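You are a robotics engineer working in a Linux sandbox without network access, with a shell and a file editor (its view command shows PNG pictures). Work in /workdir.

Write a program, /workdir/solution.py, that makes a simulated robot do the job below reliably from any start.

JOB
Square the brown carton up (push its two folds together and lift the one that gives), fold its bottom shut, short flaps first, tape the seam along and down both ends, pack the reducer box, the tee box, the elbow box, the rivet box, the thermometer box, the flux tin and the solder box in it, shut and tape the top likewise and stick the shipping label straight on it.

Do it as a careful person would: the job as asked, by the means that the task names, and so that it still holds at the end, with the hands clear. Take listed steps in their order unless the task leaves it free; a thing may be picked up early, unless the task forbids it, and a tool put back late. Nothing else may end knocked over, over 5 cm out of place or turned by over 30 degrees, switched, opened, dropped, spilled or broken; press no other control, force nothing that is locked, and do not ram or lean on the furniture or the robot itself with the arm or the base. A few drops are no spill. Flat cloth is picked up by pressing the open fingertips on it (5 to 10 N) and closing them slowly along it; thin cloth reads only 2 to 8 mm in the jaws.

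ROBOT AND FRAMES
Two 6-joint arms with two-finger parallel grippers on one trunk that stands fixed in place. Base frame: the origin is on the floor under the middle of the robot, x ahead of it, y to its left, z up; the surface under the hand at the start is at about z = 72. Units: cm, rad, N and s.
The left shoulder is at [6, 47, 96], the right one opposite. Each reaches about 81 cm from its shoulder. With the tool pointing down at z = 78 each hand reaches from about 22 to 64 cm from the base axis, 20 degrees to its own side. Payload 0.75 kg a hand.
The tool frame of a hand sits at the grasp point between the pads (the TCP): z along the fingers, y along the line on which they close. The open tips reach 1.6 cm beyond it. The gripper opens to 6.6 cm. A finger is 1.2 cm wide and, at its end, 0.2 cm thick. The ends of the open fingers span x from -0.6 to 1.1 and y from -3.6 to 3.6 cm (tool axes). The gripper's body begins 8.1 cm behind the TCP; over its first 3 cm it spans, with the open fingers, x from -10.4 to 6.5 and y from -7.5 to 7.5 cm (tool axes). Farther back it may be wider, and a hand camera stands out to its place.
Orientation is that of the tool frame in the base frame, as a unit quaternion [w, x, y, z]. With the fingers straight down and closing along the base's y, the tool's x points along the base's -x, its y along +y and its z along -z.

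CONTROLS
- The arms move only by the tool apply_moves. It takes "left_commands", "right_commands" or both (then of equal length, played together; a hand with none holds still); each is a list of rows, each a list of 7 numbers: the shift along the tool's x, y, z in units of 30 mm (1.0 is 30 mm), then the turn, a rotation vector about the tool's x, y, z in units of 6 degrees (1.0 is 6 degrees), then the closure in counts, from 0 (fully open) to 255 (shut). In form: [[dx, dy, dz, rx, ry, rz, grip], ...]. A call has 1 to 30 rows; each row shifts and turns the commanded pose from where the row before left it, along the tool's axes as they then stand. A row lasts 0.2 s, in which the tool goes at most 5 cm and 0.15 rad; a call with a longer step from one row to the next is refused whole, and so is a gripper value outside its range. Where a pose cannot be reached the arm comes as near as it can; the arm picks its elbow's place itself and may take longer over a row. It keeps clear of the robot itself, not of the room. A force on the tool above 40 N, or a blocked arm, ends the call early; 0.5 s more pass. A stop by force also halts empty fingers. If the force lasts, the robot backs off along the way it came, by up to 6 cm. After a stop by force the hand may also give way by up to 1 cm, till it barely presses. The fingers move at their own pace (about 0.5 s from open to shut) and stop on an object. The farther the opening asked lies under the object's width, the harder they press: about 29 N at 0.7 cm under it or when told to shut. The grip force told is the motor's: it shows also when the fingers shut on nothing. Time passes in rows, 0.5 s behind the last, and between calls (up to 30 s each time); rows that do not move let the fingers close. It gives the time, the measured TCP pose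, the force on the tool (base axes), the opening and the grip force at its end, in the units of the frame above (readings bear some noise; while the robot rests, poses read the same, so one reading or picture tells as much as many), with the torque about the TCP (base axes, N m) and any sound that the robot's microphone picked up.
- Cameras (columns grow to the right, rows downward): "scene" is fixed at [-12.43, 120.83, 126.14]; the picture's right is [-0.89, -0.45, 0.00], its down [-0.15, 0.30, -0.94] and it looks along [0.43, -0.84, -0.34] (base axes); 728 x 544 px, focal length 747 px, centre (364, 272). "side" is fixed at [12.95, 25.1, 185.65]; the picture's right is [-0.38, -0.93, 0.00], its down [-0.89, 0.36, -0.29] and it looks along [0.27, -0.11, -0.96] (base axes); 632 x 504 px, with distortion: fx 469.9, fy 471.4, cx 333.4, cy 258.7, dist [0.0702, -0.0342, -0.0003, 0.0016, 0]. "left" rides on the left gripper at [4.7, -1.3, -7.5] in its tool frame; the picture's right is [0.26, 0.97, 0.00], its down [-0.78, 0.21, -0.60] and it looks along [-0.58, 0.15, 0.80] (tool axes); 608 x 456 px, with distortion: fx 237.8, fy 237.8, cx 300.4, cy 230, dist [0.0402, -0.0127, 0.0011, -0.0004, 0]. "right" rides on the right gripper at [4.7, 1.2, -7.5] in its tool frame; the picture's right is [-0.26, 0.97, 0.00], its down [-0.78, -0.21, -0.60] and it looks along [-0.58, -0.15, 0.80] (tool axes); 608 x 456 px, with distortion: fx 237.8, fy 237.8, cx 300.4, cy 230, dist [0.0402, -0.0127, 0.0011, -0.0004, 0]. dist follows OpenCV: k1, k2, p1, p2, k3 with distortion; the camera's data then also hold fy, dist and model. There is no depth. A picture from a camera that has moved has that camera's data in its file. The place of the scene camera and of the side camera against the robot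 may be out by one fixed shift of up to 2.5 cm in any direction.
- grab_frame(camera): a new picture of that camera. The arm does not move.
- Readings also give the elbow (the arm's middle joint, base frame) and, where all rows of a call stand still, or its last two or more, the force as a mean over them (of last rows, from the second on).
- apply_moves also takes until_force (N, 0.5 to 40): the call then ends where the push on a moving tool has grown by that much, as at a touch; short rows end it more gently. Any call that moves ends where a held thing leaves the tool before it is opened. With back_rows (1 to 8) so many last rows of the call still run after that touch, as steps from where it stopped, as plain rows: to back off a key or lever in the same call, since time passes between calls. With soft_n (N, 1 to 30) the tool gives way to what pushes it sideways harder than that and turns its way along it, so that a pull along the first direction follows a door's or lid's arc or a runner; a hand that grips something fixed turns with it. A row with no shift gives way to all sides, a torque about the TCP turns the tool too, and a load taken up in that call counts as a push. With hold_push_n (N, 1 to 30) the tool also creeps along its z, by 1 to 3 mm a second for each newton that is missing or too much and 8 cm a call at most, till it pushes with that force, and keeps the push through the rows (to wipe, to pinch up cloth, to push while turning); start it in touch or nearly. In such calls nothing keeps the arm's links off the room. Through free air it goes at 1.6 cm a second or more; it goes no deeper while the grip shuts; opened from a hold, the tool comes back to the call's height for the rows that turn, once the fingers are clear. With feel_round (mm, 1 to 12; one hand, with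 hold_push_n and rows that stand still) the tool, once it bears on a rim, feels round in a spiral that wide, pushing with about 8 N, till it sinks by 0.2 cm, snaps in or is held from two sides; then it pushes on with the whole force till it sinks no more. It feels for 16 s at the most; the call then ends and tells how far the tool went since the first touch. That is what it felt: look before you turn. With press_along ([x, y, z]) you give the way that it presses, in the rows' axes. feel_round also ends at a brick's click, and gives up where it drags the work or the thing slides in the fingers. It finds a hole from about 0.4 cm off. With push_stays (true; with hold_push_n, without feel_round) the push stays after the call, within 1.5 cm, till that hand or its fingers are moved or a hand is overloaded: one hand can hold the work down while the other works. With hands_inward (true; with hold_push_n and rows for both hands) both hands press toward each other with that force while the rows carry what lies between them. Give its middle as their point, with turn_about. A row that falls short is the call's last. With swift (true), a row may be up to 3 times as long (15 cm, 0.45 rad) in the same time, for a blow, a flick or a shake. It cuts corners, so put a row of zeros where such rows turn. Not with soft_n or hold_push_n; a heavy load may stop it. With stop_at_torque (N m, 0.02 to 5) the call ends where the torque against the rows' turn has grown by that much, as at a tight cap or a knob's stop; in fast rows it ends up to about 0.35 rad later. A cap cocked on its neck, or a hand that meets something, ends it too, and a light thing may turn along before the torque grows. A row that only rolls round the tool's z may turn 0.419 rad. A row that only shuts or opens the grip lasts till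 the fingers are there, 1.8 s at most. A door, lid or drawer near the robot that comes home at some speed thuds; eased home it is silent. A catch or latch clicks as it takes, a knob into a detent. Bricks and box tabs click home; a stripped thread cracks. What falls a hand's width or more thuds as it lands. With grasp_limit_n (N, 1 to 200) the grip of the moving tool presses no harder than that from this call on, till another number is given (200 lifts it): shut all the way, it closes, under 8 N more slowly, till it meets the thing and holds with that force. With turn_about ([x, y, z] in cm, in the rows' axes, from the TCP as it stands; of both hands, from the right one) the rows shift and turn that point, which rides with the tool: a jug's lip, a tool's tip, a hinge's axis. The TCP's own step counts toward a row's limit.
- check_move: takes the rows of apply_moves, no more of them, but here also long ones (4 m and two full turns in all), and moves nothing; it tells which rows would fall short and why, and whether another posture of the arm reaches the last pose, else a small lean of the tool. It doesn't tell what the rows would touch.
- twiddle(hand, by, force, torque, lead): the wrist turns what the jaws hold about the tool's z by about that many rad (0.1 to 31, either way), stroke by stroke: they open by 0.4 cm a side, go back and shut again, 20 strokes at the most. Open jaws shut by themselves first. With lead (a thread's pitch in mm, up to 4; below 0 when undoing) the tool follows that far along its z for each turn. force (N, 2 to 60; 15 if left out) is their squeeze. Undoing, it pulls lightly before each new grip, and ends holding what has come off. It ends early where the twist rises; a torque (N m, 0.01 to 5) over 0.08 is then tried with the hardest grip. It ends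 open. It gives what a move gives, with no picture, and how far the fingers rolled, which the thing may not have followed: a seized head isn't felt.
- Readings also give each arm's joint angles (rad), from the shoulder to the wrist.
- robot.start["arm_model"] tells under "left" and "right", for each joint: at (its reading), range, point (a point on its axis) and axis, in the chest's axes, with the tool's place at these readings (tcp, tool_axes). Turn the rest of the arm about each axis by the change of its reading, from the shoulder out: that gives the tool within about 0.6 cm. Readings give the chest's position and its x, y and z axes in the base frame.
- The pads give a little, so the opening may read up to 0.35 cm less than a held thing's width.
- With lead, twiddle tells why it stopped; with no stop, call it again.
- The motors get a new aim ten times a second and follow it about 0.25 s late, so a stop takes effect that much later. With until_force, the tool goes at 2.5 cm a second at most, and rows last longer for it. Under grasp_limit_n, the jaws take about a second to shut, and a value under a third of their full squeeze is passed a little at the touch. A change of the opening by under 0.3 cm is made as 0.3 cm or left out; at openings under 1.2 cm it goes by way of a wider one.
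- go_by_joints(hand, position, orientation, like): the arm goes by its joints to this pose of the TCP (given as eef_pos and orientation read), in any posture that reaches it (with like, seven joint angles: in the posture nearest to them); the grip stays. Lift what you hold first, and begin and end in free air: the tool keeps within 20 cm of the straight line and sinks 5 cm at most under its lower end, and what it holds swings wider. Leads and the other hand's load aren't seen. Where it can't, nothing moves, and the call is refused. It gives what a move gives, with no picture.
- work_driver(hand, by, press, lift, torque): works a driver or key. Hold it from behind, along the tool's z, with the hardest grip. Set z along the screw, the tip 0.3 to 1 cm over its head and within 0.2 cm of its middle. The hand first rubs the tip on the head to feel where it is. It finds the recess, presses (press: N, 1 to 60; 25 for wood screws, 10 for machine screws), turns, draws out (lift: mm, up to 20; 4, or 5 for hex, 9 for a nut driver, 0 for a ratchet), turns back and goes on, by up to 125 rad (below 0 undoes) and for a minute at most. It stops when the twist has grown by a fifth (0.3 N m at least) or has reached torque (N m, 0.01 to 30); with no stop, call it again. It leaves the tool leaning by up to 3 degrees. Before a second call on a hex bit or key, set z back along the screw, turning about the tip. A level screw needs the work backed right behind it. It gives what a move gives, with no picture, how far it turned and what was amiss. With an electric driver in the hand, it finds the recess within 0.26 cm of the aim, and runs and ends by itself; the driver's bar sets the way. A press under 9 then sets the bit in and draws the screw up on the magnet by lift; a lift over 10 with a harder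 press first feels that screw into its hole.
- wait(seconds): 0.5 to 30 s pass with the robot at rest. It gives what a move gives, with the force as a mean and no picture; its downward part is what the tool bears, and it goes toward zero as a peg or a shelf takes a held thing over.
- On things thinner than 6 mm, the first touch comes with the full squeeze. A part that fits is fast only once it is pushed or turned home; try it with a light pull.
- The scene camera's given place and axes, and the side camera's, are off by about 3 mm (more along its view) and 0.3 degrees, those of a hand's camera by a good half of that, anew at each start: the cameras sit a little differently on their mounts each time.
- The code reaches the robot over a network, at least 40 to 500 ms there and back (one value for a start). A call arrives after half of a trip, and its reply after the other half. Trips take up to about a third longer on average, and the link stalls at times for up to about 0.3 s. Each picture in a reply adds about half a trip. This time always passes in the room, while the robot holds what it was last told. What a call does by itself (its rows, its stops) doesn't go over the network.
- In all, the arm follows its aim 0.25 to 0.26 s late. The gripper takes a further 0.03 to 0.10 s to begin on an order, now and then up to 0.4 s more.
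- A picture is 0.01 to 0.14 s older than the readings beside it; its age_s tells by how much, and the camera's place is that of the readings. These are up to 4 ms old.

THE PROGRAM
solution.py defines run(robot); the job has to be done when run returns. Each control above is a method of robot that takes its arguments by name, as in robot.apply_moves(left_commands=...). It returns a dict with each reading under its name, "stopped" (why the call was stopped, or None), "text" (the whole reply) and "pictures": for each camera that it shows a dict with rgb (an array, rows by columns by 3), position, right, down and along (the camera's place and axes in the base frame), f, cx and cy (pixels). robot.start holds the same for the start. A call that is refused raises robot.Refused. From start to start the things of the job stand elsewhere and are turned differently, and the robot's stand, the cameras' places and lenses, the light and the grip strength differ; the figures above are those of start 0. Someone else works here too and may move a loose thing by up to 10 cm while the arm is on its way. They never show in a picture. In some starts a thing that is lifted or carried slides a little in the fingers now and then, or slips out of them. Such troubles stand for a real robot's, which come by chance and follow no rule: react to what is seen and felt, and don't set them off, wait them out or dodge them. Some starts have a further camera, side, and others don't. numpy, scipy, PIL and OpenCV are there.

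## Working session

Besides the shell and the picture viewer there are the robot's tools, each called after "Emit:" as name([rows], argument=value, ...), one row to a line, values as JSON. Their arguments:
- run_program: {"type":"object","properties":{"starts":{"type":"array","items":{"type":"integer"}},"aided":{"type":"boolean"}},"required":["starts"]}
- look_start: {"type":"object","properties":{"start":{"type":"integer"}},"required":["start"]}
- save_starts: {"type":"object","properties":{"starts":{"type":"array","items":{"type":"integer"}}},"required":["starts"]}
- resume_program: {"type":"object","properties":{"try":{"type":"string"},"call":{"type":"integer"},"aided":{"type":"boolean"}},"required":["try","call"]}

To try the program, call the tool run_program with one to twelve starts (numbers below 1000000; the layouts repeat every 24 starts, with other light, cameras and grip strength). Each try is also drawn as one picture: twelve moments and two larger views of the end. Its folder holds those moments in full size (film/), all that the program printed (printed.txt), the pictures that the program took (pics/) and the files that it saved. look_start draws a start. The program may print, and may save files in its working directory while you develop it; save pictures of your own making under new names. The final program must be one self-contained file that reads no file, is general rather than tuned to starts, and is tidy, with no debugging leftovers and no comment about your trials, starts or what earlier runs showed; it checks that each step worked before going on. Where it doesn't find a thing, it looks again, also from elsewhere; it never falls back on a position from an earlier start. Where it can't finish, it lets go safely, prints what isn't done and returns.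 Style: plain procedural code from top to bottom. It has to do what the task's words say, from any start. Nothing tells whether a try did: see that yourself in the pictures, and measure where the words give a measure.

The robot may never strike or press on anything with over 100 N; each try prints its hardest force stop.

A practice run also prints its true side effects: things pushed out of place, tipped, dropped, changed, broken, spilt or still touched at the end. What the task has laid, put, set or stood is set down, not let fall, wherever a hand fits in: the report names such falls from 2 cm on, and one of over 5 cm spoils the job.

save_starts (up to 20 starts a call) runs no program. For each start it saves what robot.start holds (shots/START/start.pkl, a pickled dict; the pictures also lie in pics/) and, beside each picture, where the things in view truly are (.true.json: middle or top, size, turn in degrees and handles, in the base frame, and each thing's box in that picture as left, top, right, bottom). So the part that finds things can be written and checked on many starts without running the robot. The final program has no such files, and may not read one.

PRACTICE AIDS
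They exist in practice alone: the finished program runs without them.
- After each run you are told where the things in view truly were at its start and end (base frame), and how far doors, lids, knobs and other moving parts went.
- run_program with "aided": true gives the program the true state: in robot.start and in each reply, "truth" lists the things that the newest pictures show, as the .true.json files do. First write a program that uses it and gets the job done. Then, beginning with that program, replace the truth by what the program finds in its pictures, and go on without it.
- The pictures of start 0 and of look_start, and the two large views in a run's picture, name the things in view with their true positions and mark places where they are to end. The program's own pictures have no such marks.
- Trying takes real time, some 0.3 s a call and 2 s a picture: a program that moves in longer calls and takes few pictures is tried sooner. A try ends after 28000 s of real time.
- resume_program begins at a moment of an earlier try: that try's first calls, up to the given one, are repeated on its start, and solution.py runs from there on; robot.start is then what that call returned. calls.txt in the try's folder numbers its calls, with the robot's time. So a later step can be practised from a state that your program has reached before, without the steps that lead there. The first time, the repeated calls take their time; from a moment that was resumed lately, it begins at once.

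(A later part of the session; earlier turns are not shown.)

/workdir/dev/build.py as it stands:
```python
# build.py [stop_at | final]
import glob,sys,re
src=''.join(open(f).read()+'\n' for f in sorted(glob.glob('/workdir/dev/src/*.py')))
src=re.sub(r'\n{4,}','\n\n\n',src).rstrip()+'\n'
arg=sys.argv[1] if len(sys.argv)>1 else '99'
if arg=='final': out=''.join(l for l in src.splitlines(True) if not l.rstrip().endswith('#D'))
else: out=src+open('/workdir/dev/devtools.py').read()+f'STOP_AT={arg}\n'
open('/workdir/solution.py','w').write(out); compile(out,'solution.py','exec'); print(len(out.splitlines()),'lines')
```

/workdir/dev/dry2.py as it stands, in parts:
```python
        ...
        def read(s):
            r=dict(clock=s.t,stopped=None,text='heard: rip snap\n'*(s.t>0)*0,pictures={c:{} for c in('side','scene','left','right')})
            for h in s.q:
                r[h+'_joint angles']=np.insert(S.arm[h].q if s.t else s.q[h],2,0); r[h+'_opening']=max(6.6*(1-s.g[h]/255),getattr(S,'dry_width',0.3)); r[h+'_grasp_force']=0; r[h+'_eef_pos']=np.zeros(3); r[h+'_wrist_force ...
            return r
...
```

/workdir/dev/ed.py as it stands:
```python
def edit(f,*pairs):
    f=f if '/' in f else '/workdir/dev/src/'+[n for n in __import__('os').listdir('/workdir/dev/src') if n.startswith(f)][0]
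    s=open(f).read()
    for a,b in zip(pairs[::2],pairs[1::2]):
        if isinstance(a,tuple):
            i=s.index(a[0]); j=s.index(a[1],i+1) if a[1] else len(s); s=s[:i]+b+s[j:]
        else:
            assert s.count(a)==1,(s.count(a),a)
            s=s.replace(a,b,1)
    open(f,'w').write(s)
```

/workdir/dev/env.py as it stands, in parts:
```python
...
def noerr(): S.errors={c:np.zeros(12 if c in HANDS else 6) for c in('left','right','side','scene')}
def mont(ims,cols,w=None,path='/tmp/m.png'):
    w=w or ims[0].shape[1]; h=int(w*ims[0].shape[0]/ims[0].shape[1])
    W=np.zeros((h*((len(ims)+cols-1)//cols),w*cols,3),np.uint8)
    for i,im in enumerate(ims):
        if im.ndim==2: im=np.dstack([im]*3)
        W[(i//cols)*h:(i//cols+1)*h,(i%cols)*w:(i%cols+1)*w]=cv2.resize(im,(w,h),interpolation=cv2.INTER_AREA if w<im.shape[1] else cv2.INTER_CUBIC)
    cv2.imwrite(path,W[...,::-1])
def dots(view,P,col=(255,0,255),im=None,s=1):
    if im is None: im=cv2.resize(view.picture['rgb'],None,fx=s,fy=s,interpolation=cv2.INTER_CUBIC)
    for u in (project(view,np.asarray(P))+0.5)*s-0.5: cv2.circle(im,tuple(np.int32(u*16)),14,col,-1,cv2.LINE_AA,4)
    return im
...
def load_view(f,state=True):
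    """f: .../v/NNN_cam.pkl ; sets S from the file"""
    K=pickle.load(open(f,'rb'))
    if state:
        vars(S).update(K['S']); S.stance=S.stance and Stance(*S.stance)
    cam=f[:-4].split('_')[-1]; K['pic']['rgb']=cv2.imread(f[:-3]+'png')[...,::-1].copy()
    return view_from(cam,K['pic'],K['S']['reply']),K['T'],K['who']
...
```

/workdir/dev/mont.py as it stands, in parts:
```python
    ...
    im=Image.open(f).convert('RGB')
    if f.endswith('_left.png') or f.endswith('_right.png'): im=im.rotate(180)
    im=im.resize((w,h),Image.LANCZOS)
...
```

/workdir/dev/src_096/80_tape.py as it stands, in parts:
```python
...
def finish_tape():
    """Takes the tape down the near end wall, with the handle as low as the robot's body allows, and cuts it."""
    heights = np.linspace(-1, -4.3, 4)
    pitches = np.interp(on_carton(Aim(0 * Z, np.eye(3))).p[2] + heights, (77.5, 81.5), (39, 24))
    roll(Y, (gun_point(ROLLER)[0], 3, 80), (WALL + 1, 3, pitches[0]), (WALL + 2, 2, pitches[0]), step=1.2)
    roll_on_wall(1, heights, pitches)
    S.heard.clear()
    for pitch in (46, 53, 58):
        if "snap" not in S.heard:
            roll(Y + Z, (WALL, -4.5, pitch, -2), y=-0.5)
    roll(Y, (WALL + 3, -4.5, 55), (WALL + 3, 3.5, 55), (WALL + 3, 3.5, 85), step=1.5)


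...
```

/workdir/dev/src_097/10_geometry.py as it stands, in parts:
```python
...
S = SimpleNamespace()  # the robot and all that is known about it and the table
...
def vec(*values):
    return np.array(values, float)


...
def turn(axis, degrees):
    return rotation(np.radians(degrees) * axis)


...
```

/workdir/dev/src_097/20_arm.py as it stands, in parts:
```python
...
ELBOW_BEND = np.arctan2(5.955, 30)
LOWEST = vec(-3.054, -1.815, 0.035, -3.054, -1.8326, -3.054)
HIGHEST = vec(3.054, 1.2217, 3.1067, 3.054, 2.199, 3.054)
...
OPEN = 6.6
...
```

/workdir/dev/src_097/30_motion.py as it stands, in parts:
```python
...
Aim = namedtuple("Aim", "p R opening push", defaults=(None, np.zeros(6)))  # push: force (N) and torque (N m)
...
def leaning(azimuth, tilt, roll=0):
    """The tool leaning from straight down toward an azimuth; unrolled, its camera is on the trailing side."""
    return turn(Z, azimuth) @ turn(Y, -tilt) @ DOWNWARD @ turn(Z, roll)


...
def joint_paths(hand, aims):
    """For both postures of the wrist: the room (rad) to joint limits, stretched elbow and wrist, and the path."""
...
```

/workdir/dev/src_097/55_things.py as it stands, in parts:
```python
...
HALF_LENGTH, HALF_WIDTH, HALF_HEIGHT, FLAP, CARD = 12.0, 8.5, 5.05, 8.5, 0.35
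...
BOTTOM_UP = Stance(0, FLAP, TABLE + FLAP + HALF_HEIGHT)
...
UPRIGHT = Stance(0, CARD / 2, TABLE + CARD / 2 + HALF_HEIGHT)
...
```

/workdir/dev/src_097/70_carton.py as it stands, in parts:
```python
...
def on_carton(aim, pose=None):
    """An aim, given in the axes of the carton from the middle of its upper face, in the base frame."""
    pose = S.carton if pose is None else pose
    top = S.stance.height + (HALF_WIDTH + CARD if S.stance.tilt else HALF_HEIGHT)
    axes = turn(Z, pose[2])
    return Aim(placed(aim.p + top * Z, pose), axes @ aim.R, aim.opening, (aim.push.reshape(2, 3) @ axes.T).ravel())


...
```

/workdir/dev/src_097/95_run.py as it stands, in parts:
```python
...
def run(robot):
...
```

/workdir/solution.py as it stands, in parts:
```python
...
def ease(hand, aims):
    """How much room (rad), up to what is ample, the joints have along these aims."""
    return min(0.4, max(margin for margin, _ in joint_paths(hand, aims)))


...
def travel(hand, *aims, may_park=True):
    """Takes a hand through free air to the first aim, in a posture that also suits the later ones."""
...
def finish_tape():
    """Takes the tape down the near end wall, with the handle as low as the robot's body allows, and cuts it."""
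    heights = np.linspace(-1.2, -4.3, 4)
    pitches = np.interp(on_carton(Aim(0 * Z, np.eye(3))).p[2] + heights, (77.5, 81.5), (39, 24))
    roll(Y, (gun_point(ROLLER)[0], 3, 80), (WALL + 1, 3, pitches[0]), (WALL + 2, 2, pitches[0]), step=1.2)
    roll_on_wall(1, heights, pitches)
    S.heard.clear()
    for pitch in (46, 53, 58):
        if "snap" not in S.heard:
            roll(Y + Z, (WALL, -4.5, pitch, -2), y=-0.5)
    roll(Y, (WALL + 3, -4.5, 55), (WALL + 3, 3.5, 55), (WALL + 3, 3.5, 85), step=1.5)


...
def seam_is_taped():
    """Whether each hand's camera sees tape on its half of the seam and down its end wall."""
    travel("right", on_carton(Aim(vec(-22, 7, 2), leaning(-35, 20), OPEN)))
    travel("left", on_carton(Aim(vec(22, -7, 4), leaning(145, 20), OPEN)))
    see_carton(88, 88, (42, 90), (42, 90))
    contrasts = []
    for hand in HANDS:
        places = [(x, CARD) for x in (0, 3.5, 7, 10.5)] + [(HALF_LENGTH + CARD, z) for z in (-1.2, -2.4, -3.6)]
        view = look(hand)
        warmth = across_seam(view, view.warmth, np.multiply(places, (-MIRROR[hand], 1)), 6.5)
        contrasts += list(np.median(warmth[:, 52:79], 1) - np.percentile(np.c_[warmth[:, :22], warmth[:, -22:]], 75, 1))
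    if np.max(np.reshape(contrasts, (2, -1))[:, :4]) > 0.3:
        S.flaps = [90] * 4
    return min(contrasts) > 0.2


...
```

View /workdir/runs/097_start61/film.png

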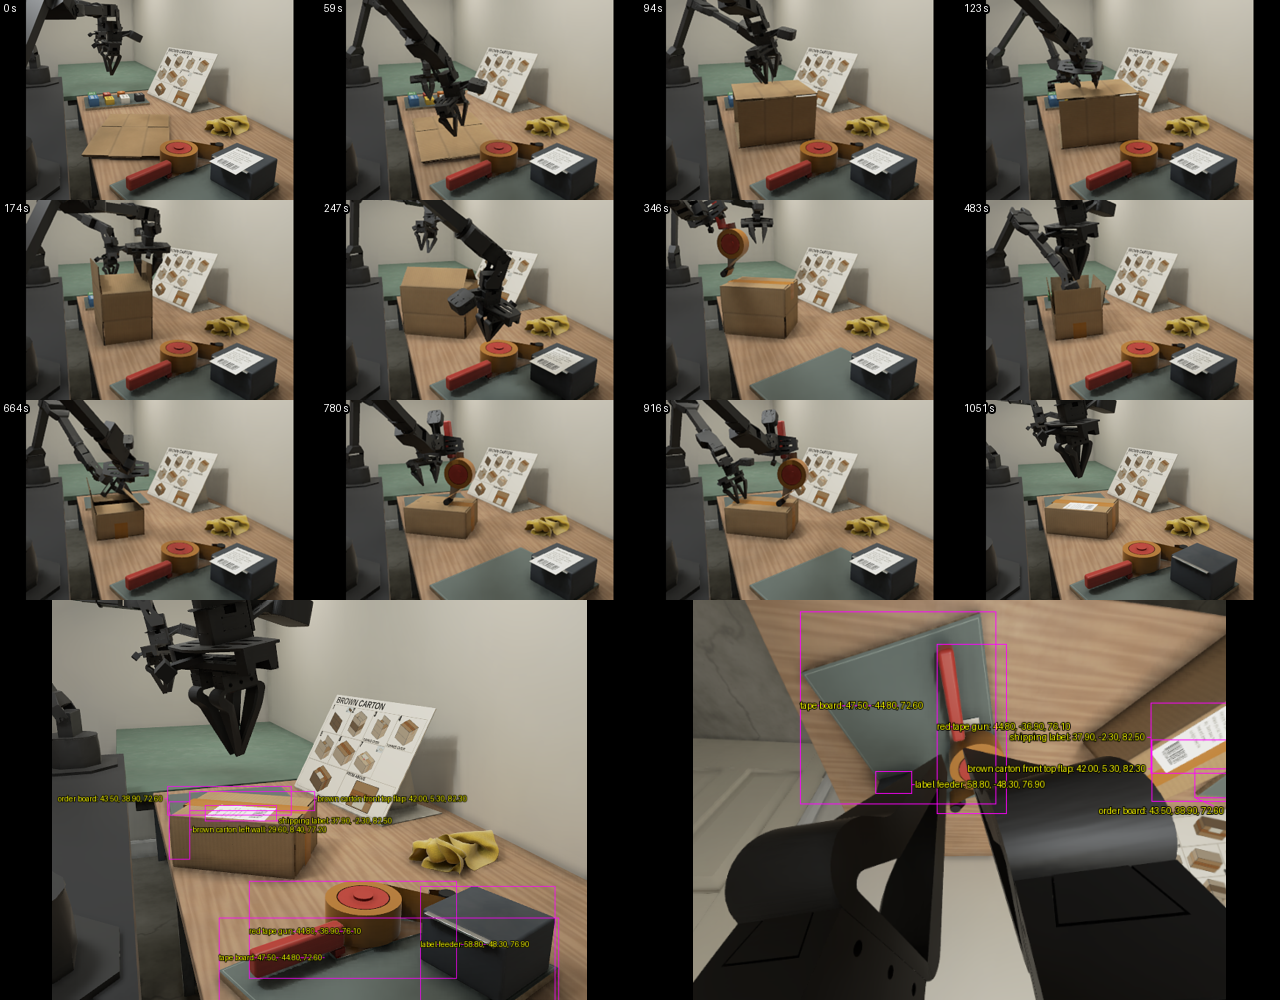

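```bash
cd /workdir; for s in 71 48 57 61; do echo $s $(ls runs/097_start$s/pics | grep png | sed 's/_side.png/s/;s/_left.png/L/;s/_right.png/R/;s/_scene.png/c/' | tr '\n' ' '); done
```

```text
71 000L 000R 000c 000s 002L 003R 004s 007L 008R 010L 011R 014L 015R 017L 018R 021L 022R 023s 033s 052s 066s 069s 073s 078s 085s 094s 100s 113s 122s 124s 130s 139s 143s 144R 153s 156s 158R 159L 172R 175L 204R 212s 213L 214R 219s 224s 228s 235s 238s 245s 249s 259L 260s 271L 272s 283L 284s 295L 296s 307L 308s 318L 319s 330L 331s 343s 350s 363s 371s 373s 379s 387s 390s 391R 399s 402s 404R 405L 418R 420L 452R 459s 460L 461R 464s 472s 473s 489s 490s
48 000L 000R 000c 000s 002L 003R 004s 006L 007R 010L 011R 013L 014R 017L 018R 020L 021R 022s 026s 046s 060s 062s 066s 071s 079s 088s 094s 107s 116s 118s 124s 133s 137s 138R 146s 149s 151R 152L 166R 168L 200R 208s 209L 210R 215s 220s 224s 231s 234s 241s 245s 255L 256s 267L 268s 279L 280s 291L 292s 303L 304s 314L 315s 326L 327s 339s 346s 360s 369s 371s 376s 384s 390s 391R 398s 401s 403R 404L 417R 419L 421L 449R 457s 458L 459R 461s 468s 469s 485s 486s
57 000L 000R 000c 000s 002L 003R 004s 007L 008R 010L 011R 014L 015R 017L 018R 021L 022R 024s 034s 054s 068s 070s 074s 079s 087s 095s 102s 115s 124s 126s 132s 142s 145s 146R 154s 157s 159R 160L 175R 177L 208R 216s 217L 218R 224s 228s 232s 239s 242s 249s 253s 263L 264s 275L 276s 287L 288s 299L 300s 311L 312s 323L 324s 334L 335s 347s 355s 367s 376s 378s 383s 392s 395s 396R 405s 408s 410R 411L 425R 427L 453R 461s 462L 463R 466s 472s 473s 491s 492s
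61 000L 000R 000c 000s 002L 003R 004s 007L 008R 010L 011R 014L 015R 017L 018R 021L 022R 023s 033s 052s 066s 069s 071s 075s 080s 088s 096s 102s 118s 127s 129s 135s 144s 148s 149R 157s 160s 162R 163L 178R 181L 210R 218s 219L 220R 225s 229s 234s 240s 244s 250s 255s 265L 266s 278L 279s 290L 291s 301L 302s 313L 314s 326L 327s 338L 339s 351s 358s 372s 380s 382s 388s 396s 399s 400R 408s 411s 413R 414L 427R 429L 457R 464s 465L 466R 476s 477L 478R 480s 484s 485R 492s 495s 497R 498L 510R 512L 544R 551s 552L 553R 555s 562s 563s 581s 582s
```

```bash
cd /workdir; cat > /tmp/mm.py <<'E'
import sys,glob
from PIL import Image, ImageDraw
cols,w=int(sys.argv[1]),int(sys.argv[2]); ims=[]; run=None
for a in sys.argv[3:]:
    if '_' in a: run=a; continue
    n,*c=a.split(':')
    f=glob.glob(f'/workdir/runs/{run}/pics/{int(n):03d}_*.png')[0] if n[0]!='f' else sorted(glob.glob(f'/workdir/runs/{run}/film/*'))[int(n[1:])]
    im=Image.open(f).convert('RGB')
    if c:
        x,y,s=map(int,c[0].split(',')); im=im.crop((x,y,x+s,y+int(s*0.8)))
    im=im.resize((w,int(w*0.8)),Image.LANCZOS); ImageDraw.Draw(im).text((3,3),run[-2:]+' '+f.split('/')[-1],fill=(255,0,0)); ims.append(im)
rows=(len(ims)+cols-1)//cols
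M=Image.new('RGB',(cols*w,rows*int(w*0.8)))
for i,im in enumerate(ims): M.paste(im,((i%cols)*w,(i//cols)*int(w*0.8)))
M.save('/tmp/m.png')
E
C=":120,10,340"; D=":190,120,260"
python3 /tmp/mm.py 6 250 097_start71 213$C 214$C 343$D 460$C 461$C 490$D 097_start48 209$C 210$C 339$D 458$C 459$C 486$D 097_start57 217$C 218$C 347$D 462$C 463$C 492$D 097_start61 219$C 220$C 351$D 552$C 553$C 582$D 465$C 466$C 477$C 478$C
```

```text
(no output)
```

View /tmp/m.png

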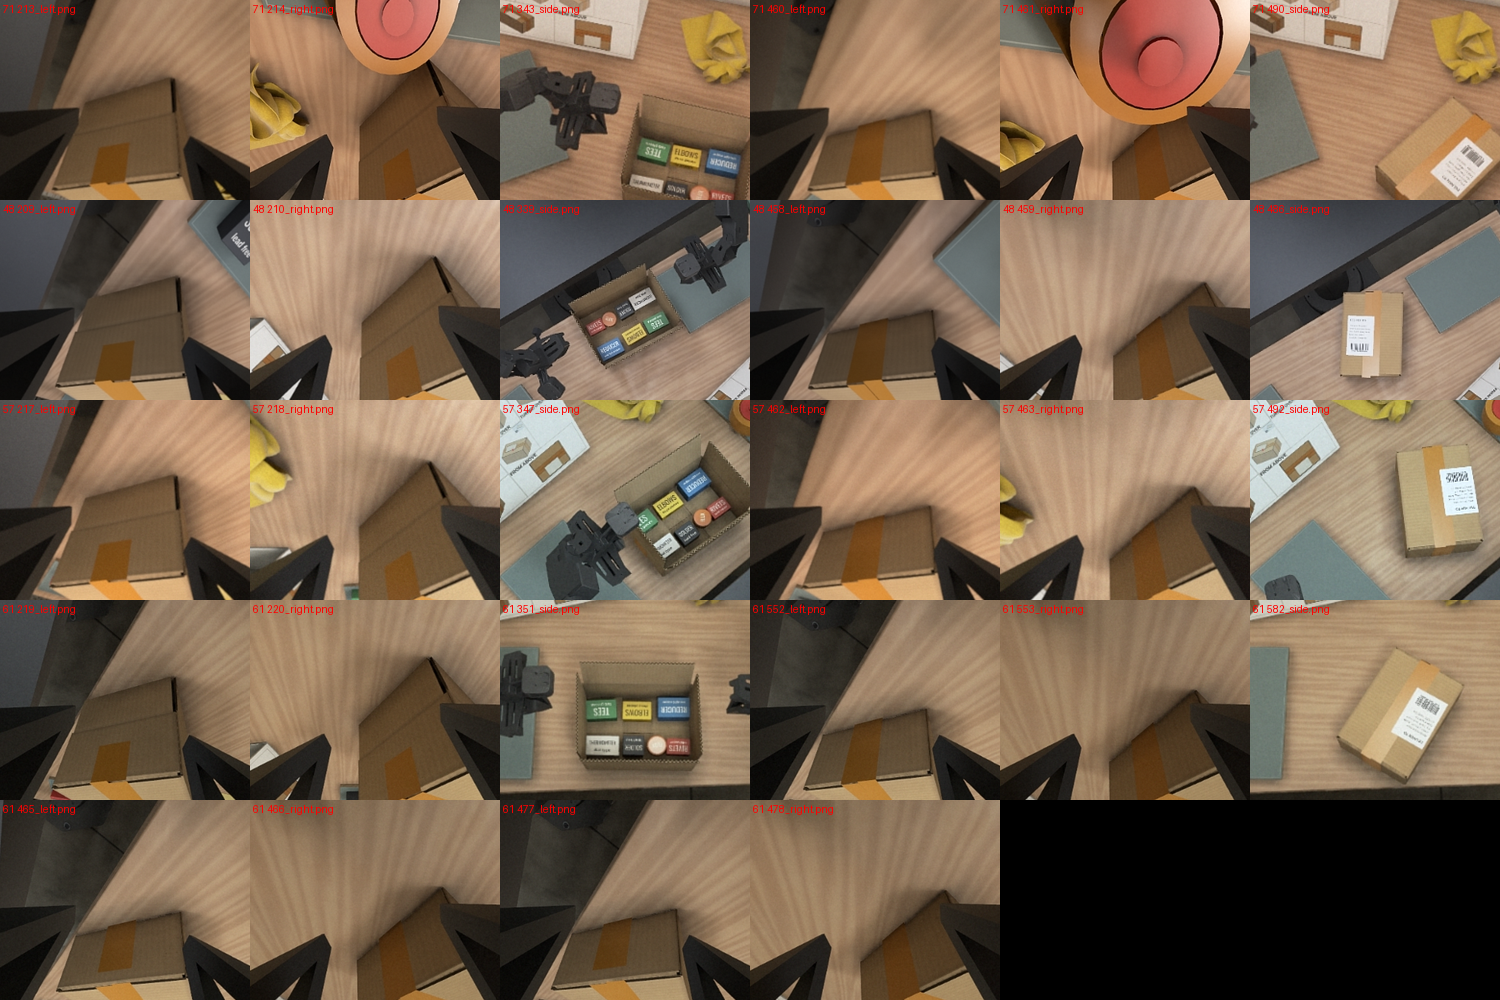

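```bash
cd /workdir; C=":170,150,240"; python3 /tmp/mm.py 3 480 097_start61 465$C 466$C 464:320,170,200 552$C 553$C 551:320,170,200; sed -n '/^4[0-3][0-9]/p' runs/097_start61/calls.txt | head -5
```

```text
400 807.6 s apply_moves
401 808.9 s apply_moves
402 811.1 s apply_moves
403 812.8 s apply_moves
404 816.5 s apply_moves
```

View /tmp/m.png

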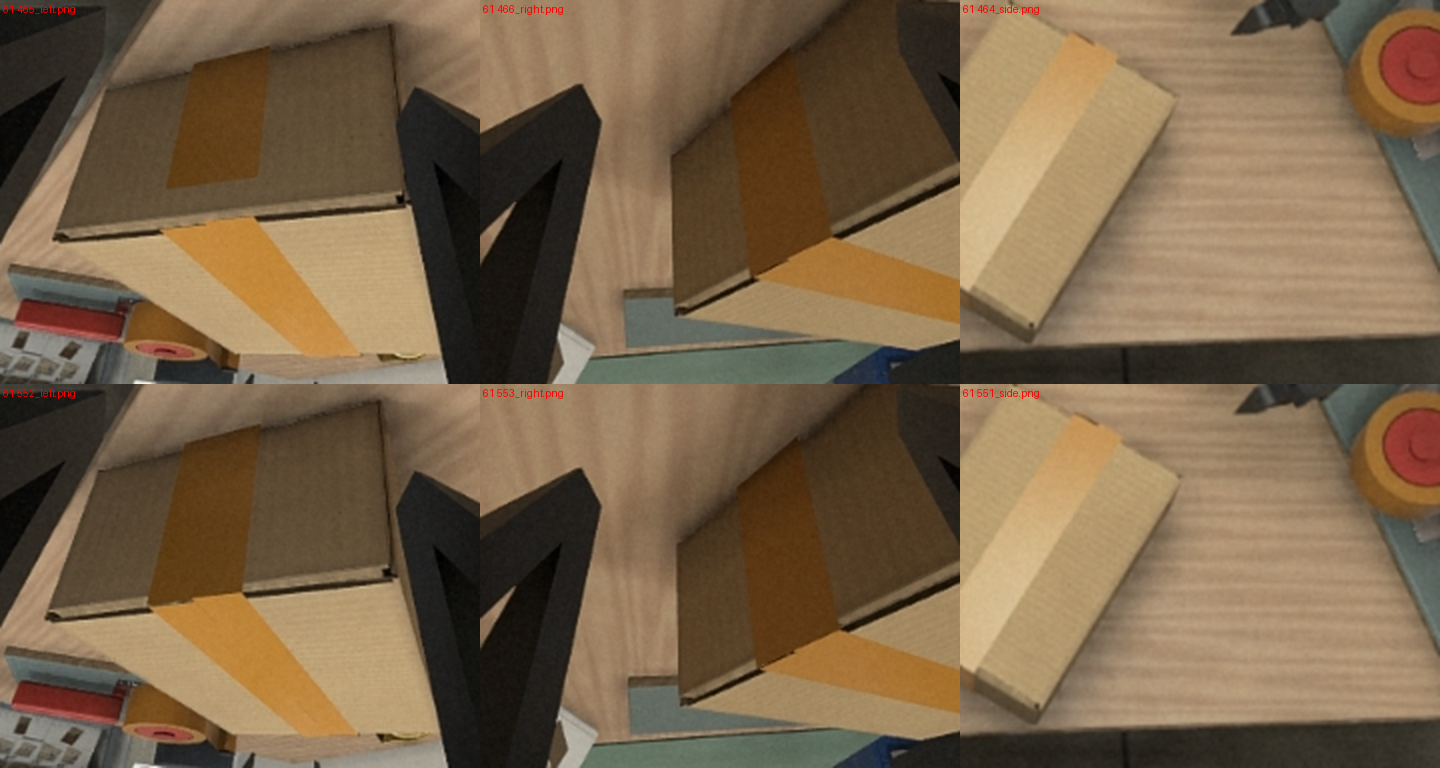

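```bash
cd /workdir; C=":190,200,180"; R=":230,200,180"; python3 /tmp/mm.py 4 370 097_start71 213$C 214$R 460$C 461$R 097_start48 209$C 210$R 458$C 459$R 097_start57 217$C 218$R 462$C 463$R 097_start61 219$C 220$R 552$C 553$R
```

```text
(no output)
```

View /tmp/m.png

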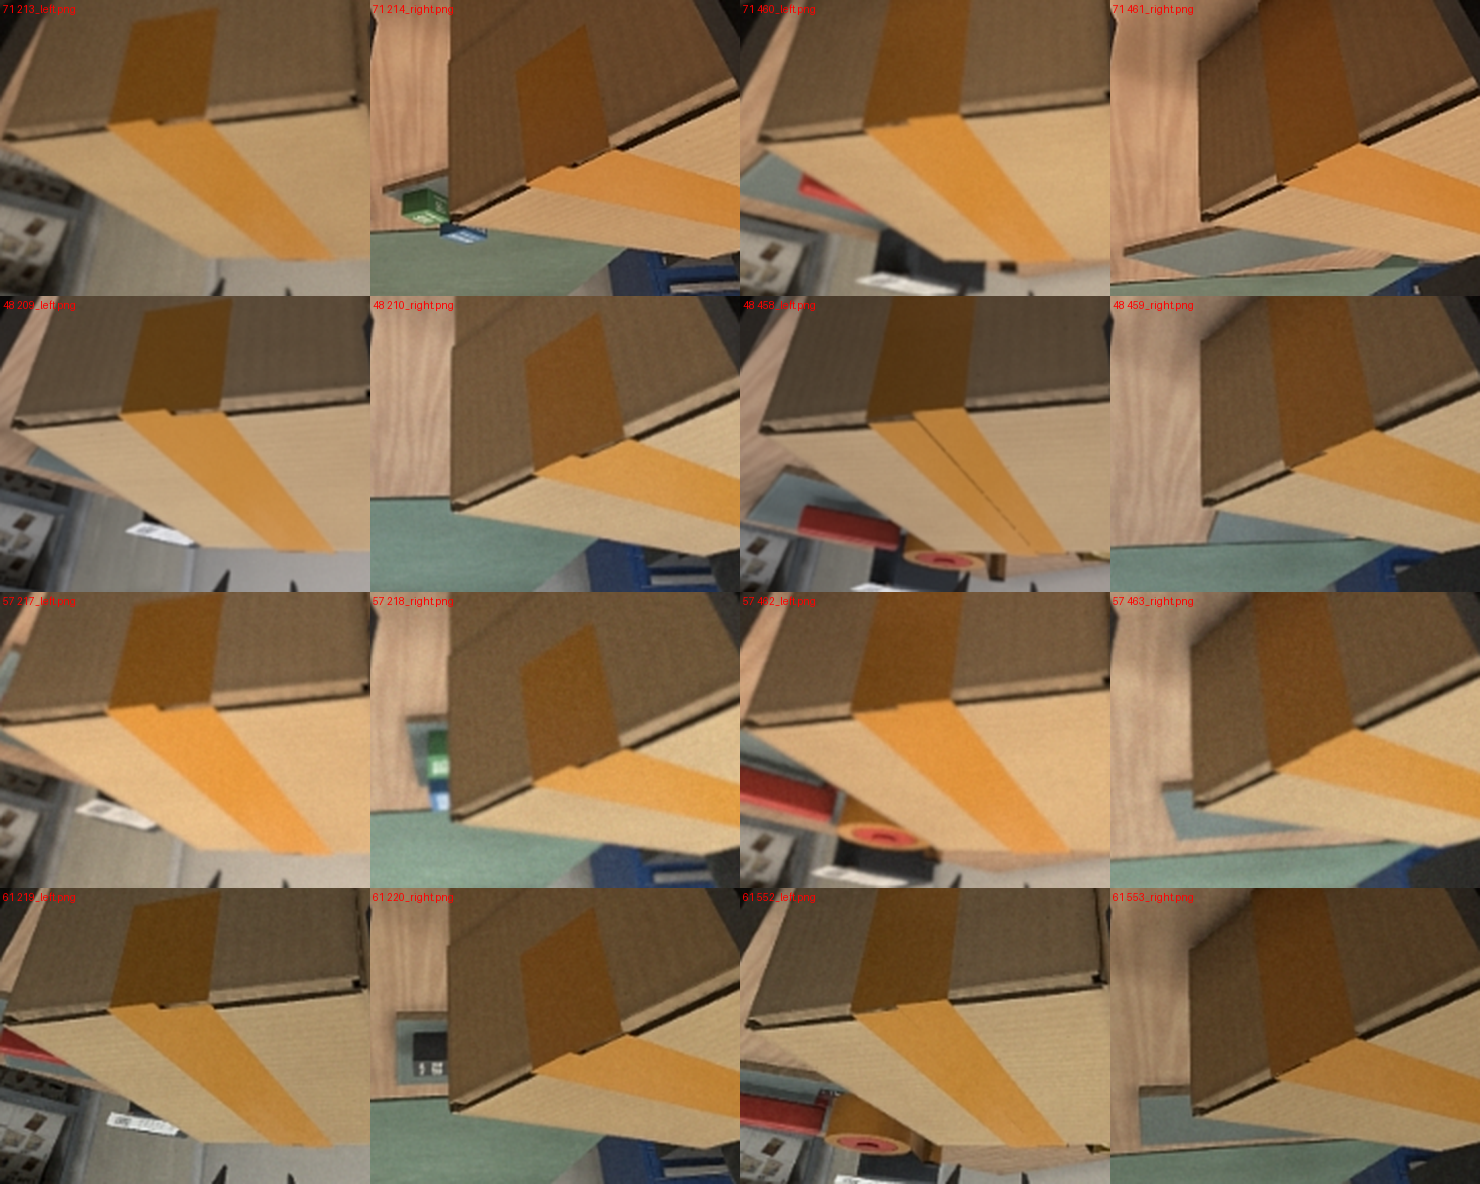

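```bash
cd /workdir; sed -n '322,362p' runs/096_start74/log.txt | cut -c1-230
```

```text
[229 421] put_gun_back:1956 r p[55.3 -21.7 91.2] d[0.1 0.1 0.1] a2 F[-8 -1 -1] o2.31 tz29
[230 426] put_gun_back:1958 r p[50.2 -20.3 76.7] d[0.1 -0 -0 ] a0 F[0 1 -1] o2.17 tz-2
[231 427] put_gun_back:1960 r p[50.1 -20.4 76.5] d[0.1 -0.1 -0.2] a0 F[1 0 1] o4.47 tz0
[232 428] put_gun_back:1962 r p[50.4 -22.9 88.1] d[-0 -0.2 -0.3] a1 F[2 1 -4] o4.47
MARGIN right 0.02 [0.5 1.1 0.2 -2.8 -1.8 1.6] [0.5 1.1 0.2 -2.8 -1.8 1.6] [0.5 1.1 0.2 -2.8 -1.8 1.6]
STRETCH seam_is_taped:2074 right 0.21
[233 431] seam_is_taped:2074 r p[54.7 -14.4 93.1] d[0.2 0.1 0.6] a1 F[-1 -1 1] o6.57
[234 433] seam_is_taped:2075 l p[20.1 15.5 94.9] d[0.2 -0.2 0.3] a0 F[1 -4 0] o6.60
[235] SEEN seam_is_taped:2076 [36.5 1 163.2] [88 88 42 56] 0.56 moved [-1 0.2 6 ]
TAPE [[53 63 56 56 91 89 88] [50 61 51 45 53 56 58]]
CHECKPOINT 6 turn the carton over call 234 cpu 40
[238 437] push_round:1530 l p[21.5 8.3 94.5] d[0.1 0.2 -0.1] a0 F[1 4 1] o6.60
[239 438] push_round:1530 l p[21.5 8.5 94.4] d[0.1 0.3 -0.1] a0 F[0 -4 -2] o0.00
[240 440] push_round:1530 r p[56.2 -3.7 98.3] d[7 3.9 -2.4] a72 F[12 7 10] o6.57 STOP ght hand): the force on the tool passed its limit at 40 N (the readings are from after the stop); t
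TROUBLE turn the carton over stopped (right hand): the force on the tool passed its limit at 40 N (the readings are from after the stop); the commanded pose is now the measured one clock: 440.5 left_eef_pos: [20.85, 7.42, 95.34] l
STRETCH stand_back:2367 right 0.21
[243 443] stand_back:2367 r p[53.8 -5.4 91.4] d[-2.5 -1.7 -6.9] a16 F[-12 -6 -2] o6.57 STOP row 3 (right hand): the force on the tool passed its limit at 40 N (the readings are from after the
STRETCH stand_back:2367 right 0.24
[244 444] stand_back:2367 r p[54.1 -5.2 92.2] d[0.4 0.3 0.8] a2 F[-0 -0 -3] o6.57
STRETCH stand_back:2369 right 0.21
[245 445] stand_back:2369 r p[53.8 -10.2 101.4] d[0 -0.1 1.9] a4 F[11 6 0] o6.57
[246 450] park:1156 r p[30.1 -42 102.7] d[0.1 0 -0.3] a0 F[5 1 1] o6.57
[247 450] park:1156 r p[30 -42 102.8] d[-0 0 -0.2] a0 F[2 1 -1] o6.57
[248 452] stand_back:2367 l p[21.5 8.6 94.4] d[-0 0.1 -0 ] a0 F[0 -0 -2] o2.50
[249 453] stand_back:2369 l p[16 10.3 101.5] d[-0 0.2 0 ] a0 F[0 -0 -4] o2.50
[250 457] park:1156 l p[30 41.9 102.6] d[0 -0.1 -0.4] a1 F[4 -1 0] o2.50
[251 458] park:1156 l p[30 41.9 102.8] d[0 -0.1 -0.2] a1 F[1 0 -1] o2.50
top (0, 8.5) [36.6 1 163.2] dark -0.03 spread 0.32
top (-90, 0.35) [37.9 4 162.6] dark -0.03 spread 0.32
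top (0, 0.175) [36.6 1 163.2] dark -0.03 spread 0.32
STANCE taped [0.55, 0.58, 0.51]
[252] SEEN see_stance:1254 [36.6 1 163.2] [90 90 90 90] 0.55 moved [0.1 0 0 ]
[253 462] push_round:1530 l p[21.5 8.5 94.2] d[0 0.3 -0.4] a0 F[0 4 -0] o2.50
[254 463] push_round:1530 l p[21.5 8.4 94.3] d[0 0.2 -0.2] a1 F[1 1 -2] o0.00
[255 466] push_round:1530 r p[49.9 -7 94.8] d[-0.4 -0 -0.3] a1 F[-2 0 1] o0.00
[256] SEEN push_round:1531 [36.6 1 163.2] [90 90 90 90] 0.55 moved [0 0 0]
[257 468] push_round:1532 l p[21.9 8.2 88.4] d[-0.1 0.2 -0.2] a0 F[-0 -0 2] o0.00 r p[49.8 -6.9 88.9] d[-0.1 -0 -0.2] a1 F[1 1 2] o0.00
[258 474] push_round:1533 l p[39.2 14.8 88.5] d[0.1 -0.2 -0 ] a0 F[-2 7 2] o0.00 r p[32.5 -12.1 88.4] d[-0.4 -0.1 -0.7] a1 F[2 -2 -4] o0.00
[259 476] push_round:1535 l p[39 17.5 94.1] d[-0.1 0 -0.4] a1 F[3 -0 -3] o0.00 r p[32.9 -14.5 94.7] d[0 -0.1 -0.5] a1 F[0 0 -3] o0.00
[260] SEEN push_round:1537 [36.4 0.6 90.3] [90 90 90 90] 0.55 moved [-0.2 -0.4 -36.3]
slant left (54, 45) 0.45
```

```bash
cd /workdir; grep -h "MARGIN\|STRETCH" runs/09[246]_*/log.txt runs/087*/log.txt | cut -c1-90 | awk '{print $1,$2,$3}' | sort | uniq -c | sort -rn | head -30; cat > /tmp/i.py <<'E'
exec(open('/workdir/dev/env.py').read())
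noerr()
for st in (BOTTOM_UP,UPRIGHT):
  S.stance=st
  for pose in ((39,2,148),(36.5,1,163),(39,2,160),(42,2,150),(44,9,146),(44,9,156),(46,5,150)):
    S.carton=vec(*pose); out=[]
    for p,az,t in (((-22,7,2),-35,20),((-21,9,2),-45,20),((-20,11,2),-55,20),((-22,7,2),-35,12)):
        P=joint_paths('right',[on_carton(Aim(vec(*p),leaning(az,t),OPEN))]); out.append('/'.join('%.2f'%m for m,_ in P))
    print(st.height,pose,out, joint_paths('right',[on_carton(Aim(vec(-22,7,2),leaning(-35,20),OPEN))])[0][1][0])
print(LOWEST,HIGHEST,ELBOW_BEND)
E
python3 /tmp/i.py; grep -h "SEEN seam_is" runs/09[246]_*/log.txt | cut -c1-100
```

```text
      5 MARGIN right 0.1
      4 STRETCH stand_back:2323 right
      4 STRETCH hold_near_flap:1696 right
      4 STRETCH hold_near_flap:1695 right
      4 STRETCH hold_near_flap:1693 right
      3 STRETCH stand_back:2369 right
      3 STRETCH stand_back:2353 right
      3 MARGIN right 0.09
      3 MARGIN right 0.01
      2 STRETCH stand_back:2367 right
      2 STRETCH stand_back:2325 right
      2 STRETCH seam_is_taped:2074 right
      2 STRETCH fold_far_flap:1711 left
      2 MARGIN right 0.12
      2 MARGIN right 0.11
      2 MARGIN right 0.03
      2 MARGIN right 0.02
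      1 STRETCH stand_back:2325 left
      1 STRETCH stand_back:2323 left
      1 STRETCH push_round:1530 right
      1 STRETCH let_go:1728 right
      1 STRETCH hover_over:2166 left
      1 STRETCH fold_short_flaps:1685 left
      1 STRETCH fold_short_flaps:1676 left
      1 STRETCH fold_far_flap:1713 left
      1 STRETCH fold_far_flap:1712 left
      1 STRETCH fold_far_flap:1709 left
      1 MARGIN right 0.05
      1 MARGIN left 0.11
      1 MARGIN left 0.05
85.55 (39, 2, 148) ['0.37/0.26', '0.55/0.26', '0.68/0.25', '0.35/0.12'] [ 0.46  0.85  0.71  0.35  1.55 -1.51]
85.55 (36.5, 1, 163) ['0.04/-0.01', '0.25/0.16', '0.47/0.26', '0.04/0.00'] [ 0.5   1.11  0.23  0.36  1.84 -1.64]
85.55 (39, 2, 160) ['0.04/0.01', '0.04/0.04', '0.41/0.26', '0.04/0.02'] [ 0.49  1.12  0.23  0.36  1.82 -1.61]
85.55 (42, 2, 150) ['0.04/0.04', '0.35/0.26', '0.53/0.25', '0.04/0.03'] [ 0.44  1.11  0.23  0.36  1.79 -1.49]
85.55 (44, 9, 146) ['0.04/0.04', '0.04/0.04', '0.37/0.22', '0.04/0.04'] [ 0.52  1.12  0.23  0.35  1.72 -1.35]
85.55 (44, 9, 156) ['0.04/0.04', '0.04/0.04', '0.04/0.04', '0.04/0.04'] [ 0.53  1.14  0.23  0.36  1.76 -1.51]
85.55 (46, 5, 150) ['0.04/0.04', '0.04/0.04', '0.18/0.18', '0.04/0.04'] [ 0.46  1.13  0.23  0.36  1.76 -1.48]
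77.225 (39, 2, 148) ['0.32/0.27', '0.46/0.28', '0.57/0.29', '0.31/0.13'] [ 0.46  0.91  0.89  0.36  1.34 -1.59]
77.225 (36.5, 1, 163) ['-0.02/-0.02', '0.24/0.24', '0.40/0.28', '-0.01/-0.01'] [ 0.5   1.24  0.23  0.35  1.72 -1.69]
77.225 (39, 2, 160) ['-0.02/-0.02', '0.15/0.15', '0.35/0.27', '-0.01/-0.01'] [ 0.49  1.24  0.23  0.35  1.7  -1.65]
77.225 (42, 2, 150) ['-0.02/-0.02', '0.30/0.27', '0.45/0.28', '-0.01/-0.01'] [ 0.44  1.24  0.23  0.35  1.66 -1.53]
77.225 (44, 9, 146) ['-0.02/-0.02', '0.07/0.07', '0.32/0.24', '-0.01/-0.01'] [ 0.52  1.25  0.23  0.34  1.6  -1.39]
77.225 (44, 9, 156) ['-0.03/-0.03', '-0.03/-0.03', '-0.02/-0.02', '-0.02/-0.02'] [ 0.53  1.25  0.23  0.35  1.65 -1.55]
77.225 (46, 5, 150) ['-0.03/-0.03', '-0.02/-0.02', '0.21/0.21', '-0.02/-0.02'] [ 0.46  1.25  0.23  0.35  1.65 -1.52]
[-3.05 -1.81  0.04 -3.05 -1.83 -3.05] [3.05 1.22 3.11 3.05 2.2  3.05] 0.19595283698821372
[185] SEEN seam_is_taped:2052 [38.9 1.8 148.2] [88 88 42 52] 0.67 moved [0.1 -0.1 0.6]
[410] SEEN seam_is_taped:2052 [39 1.9 147.4] [88 88 42 54] 0.75 moved [0.2 -0.1 0 ]
[196] SEEN seam_is_taped:2052 [39.7 1.7 146.8] [88 88 54 42] 0.67 moved [0 -0.1 1.4]
[428] SEEN seam_is_taped:2052 [39.7 2.1 147 ] [88 88 54 42] 0.79 moved [0.3 -0.1 -0.6]
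[183] SEEN seam_is_taped:2052 [39.3 1.4 149 ] [88 88 64 74] 0.51 moved [0.1 -0.1 0.8]
[413] SEEN seam_is_taped:2052 [39.7 1.9 147 ] [88 88 64 88] 0.59 moved [0.1 -0.1 0 ]
[253] SEEN seam_is_taped:2052 [40.2 0.8 149.2] [88 88 52 44] 0.73 moved [0.6 -0.7 1 ]
[497] SEEN seam_is_taped:2052 [40.2 1.6 146.8] [88 88 54 44] 0.82 moved [0.5 -0.4 -1 ]
[183] SEEN seam_is_taped:2060 [39.6 0.5 150.2] [88 88 56 42] 0.54 moved [0.1 0.1 -0.2] err [0.1 -1.4
[197] SEEN seam_is_taped:2060 [39.5 0.6 149.2] [88 88 60 48] 0.55 moved [-0.1 0.1 -1 ] err [0 -1.2 -
[188] SEEN seam_is_taped:2060 [39 2 146.8] [88 88 58 56] 0.45 moved [0.1 -0.1 1.4] err [-0.2 -0.2 -0
[433] SEEN seam_is_taped:2060 [39.4 2.1 146.4] [88 88 58 54] 0.49 moved [0.2 -0.2 -0.4] err [-0.1 -0
[162] SEEN seam_is_taped:2076 [38.9 1.5 147.6] [88 88 52 54] 0.71 moved [-0.4 0.1 -0.4]
[234] SEEN seam_is_taped:2076 [39.1 1.1 148 ] [88 88 42 56] 0.57 moved [0.1 -0.4 0.4]
[248] SEEN seam_is_taped:2076 [38.8 1.4 148 ] [88 88 42 54] 0.59 moved [-0.3 0.3 0 ]
[321] SEEN seam_is_taped:2076 [39.3 0.7 148.6] [88 88 42 56] 0.57 moved [0.3 -0.4 2.6]
[335] SEEN seam_is_taped:2076 [39.3 0.7 148.6] [88 88 42 56] 0.57 moved [0 0 0]
[407] SEEN seam_is_taped:2076 [39.6 0.4 148.6] [88 88 42 56] 0.56 moved [0.2 -0.2 2 ]
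[654] SEEN seam_is_taped:2076 [40.4 2 145.8] [88 88 42 52] 0.69 moved [0.2 -0.1 -0.6]
[186] SEEN seam_is_taped:2076 [39.6 1.2 148.6] [88 88 54 44] 0.68 moved [0.2 -0.3 0.6]
[414] SEEN seam_is_taped:2076 [39.6 1.7 147.4] [88 88 54 44] 0.76 moved [0 0 -0.6]
[170] SEEN seam_is_taped:2076 [38.2 1.7 153.6] [88 88 52 46] 0.77 moved [-0.1 -0.1 1.4]
[235] SEEN seam_is_taped:2076 [36.5 1 163.2] [88 88 42 56] 0.56 moved [-1 0.2 6 ]
[492] SEEN seam_is_taped:2076 [39.1 3.2 147.2] [88 88 44 48] 0.65 moved [-0.4 0 0 ]
[186] SEEN seam_is_taped:2076 [40.8 0.6 157.2] [88 88 48 50] 0.78 moved [1.5 0 9.4]
[200] SEEN seam_is_taped:2076 [40.6 0.6 157.6] [88 88 46 50] 0.77 moved [-0.1 0 0.4]
[436] SEEN seam_is_taped:2076 [39.5 1.1 146.8] [88 88 46 50] 0.82 moved [0 -0.1 -0.6]
```

```bash
cd /workdir; cat > /tmp/i.py <<'E'
exec(open('/workdir/dev/env.py').read())
f=[f for f in sorted(glob.glob('/workdir/runs/096_start62/v/*_right.pkl')) if pickle.load(open(f,'rb'))['who'].startswith('seam_is')][0]
v,T,who=load_view(f); ims=[]
places = [(-x, CARD) for x in (0, 3.5, 7, 10.5)] + [(-HALF_LENGTH - CARD, z) for z in (-1.2, -2.4, -3.6)]
P=np.array([vec(x, y, z) for x, z in places for y in np.r_[np.arange(-6.5,-4.3,0.5),np.arange(-1.3,1.4,0.5),np.arange(4.4,6.6,0.5)]])
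top=on_carton(Aim(0*Z,np.eye(3)))
for sw in (0,10,20):
    Q=(P+11*X)@turn(Z,sw).T-11*X
    ims.append(dots(v,top.p+Q@top.R.T,s=1))
mont(ims,3)
noerr()
for st in (BOTTOM_UP,UPRIGHT):
  S.stance=st
  for pose in ((39,2,148),(40.2,.8,149),(40.8,.6,157),(36.5,1,163),(39,2,160),(42,2,150),(44,9,146),(46,5,150)):
    S.carton=vec(*pose); out=[]
    for sw in (0,10,20):
        Pp=joint_paths('right',[on_carton(Aim(turn(Z,-sw)@vec(-11,7,2)-11*X,leaning(-35-sw,20),OPEN))]); out.append('/'.join('%.2f'%m for m,_ in Pp))
    print(st.height,pose,out)
E
python3 /tmp/i.py
```

```text
85.55 (39, 2, 148) ['0.37/0.26', '0.55/0.26', '0.68/0.25']
85.55 (40.2, 0.8, 149) ['0.29/0.19', '0.50/0.26', '0.64/0.25']
85.55 (40.8, 0.6, 157) ['0.04/0.01', '0.08/0.08', '0.45/0.25']
85.55 (36.5, 1, 163) ['0.04/-0.01', '0.26/0.17', '0.49/0.26']
85.55 (39, 2, 160) ['0.04/0.01', '0.04/0.04', '0.42/0.25']
85.55 (42, 2, 150) ['0.04/0.04', '0.35/0.26', '0.53/0.25']
85.55 (44, 9, 146) ['0.04/0.04', '0.04/0.04', '0.36/0.21']
85.55 (46, 5, 150) ['0.04/0.04', '0.04/0.04', '0.19/0.19']
77.225 (39, 2, 148) ['0.32/0.27', '0.46/0.28', '0.57/0.29']
77.225 (40.2, 0.8, 149) ['0.26/0.26', '0.42/0.28', '0.54/0.29']
77.225 (40.8, 0.6, 157) ['-0.02/-0.02', '0.20/0.20', '0.38/0.27']
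77.225 (36.5, 1, 163) ['-0.02/-0.02', '0.24/0.24', '0.41/0.28']
77.225 (39, 2, 160) ['-0.02/-0.02', '0.16/0.16', '0.36/0.27']
77.225 (42, 2, 150) ['-0.02/-0.02', '0.30/0.27', '0.45/0.27']
77.225 (44, 9, 146) ['-0.02/-0.02', '0.07/0.07', '0.31/0.23']
77.225 (46, 5, 150) ['-0.03/-0.03', '-0.02/-0.02', '0.21/0.21']
```

View /tmp/m.png

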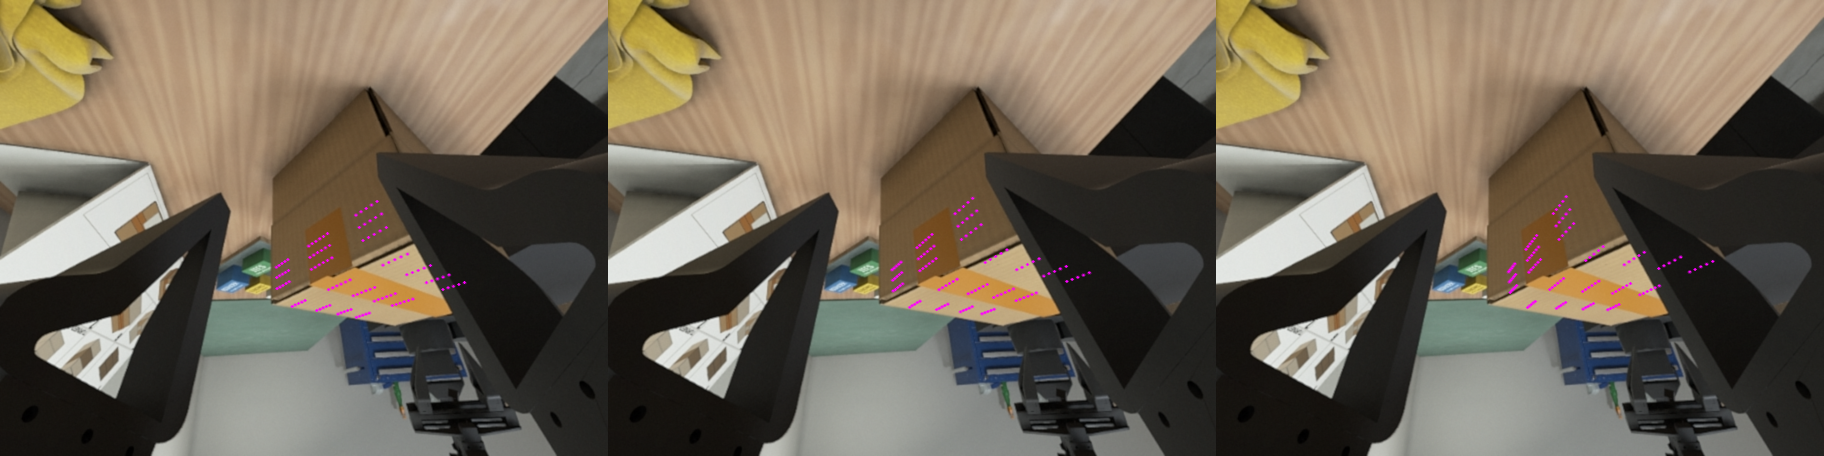

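```bash
cd /workdir/dev; cat > /tmp/e.py <<'E'
exec(open('ed.py').read())
edit('80',
'heights = np.linspace(-1.2, -4.3, 4)','heights = np.linspace(-1, -4.3, 4)',
'''    travel("right", on_carton(Aim(vec(-22, 7, 2), leaning(-35, 20), OPEN)))
''','''    sights = [on_carton(Aim(turn(Z, -swing) @ vec(-11, 7, 2) - 11 * X, leaning(-35 - swing, 20), OPEN)) for swing in (0, 8, 16)]
    travel("right", max(sights, key=lambda aim: min(ease("right", [aim]), 0.15)))
''')
E
python3 /tmp/e.py; python3 build.py && (OMP_NUM_THREADS=1 K="TROUBLE LIMIT ==" timeout 250 python3 dry2.py 2 8 2>&1 | tail -12); cd /workdir; python3 dev/build.py final; grep -n "#D\|note(\|peek(\|probe(" solution.py | head
```

```text
2524 lines
The label lies 0 degrees off the carton's edges.
The carton is packed, taped and labelled.
== 2 time 908 cpu 10
The label lies 0 degrees off the carton's edges.
The carton is packed, taped and labelled.
== 8 time 884 cpu 10
2362 lines
```

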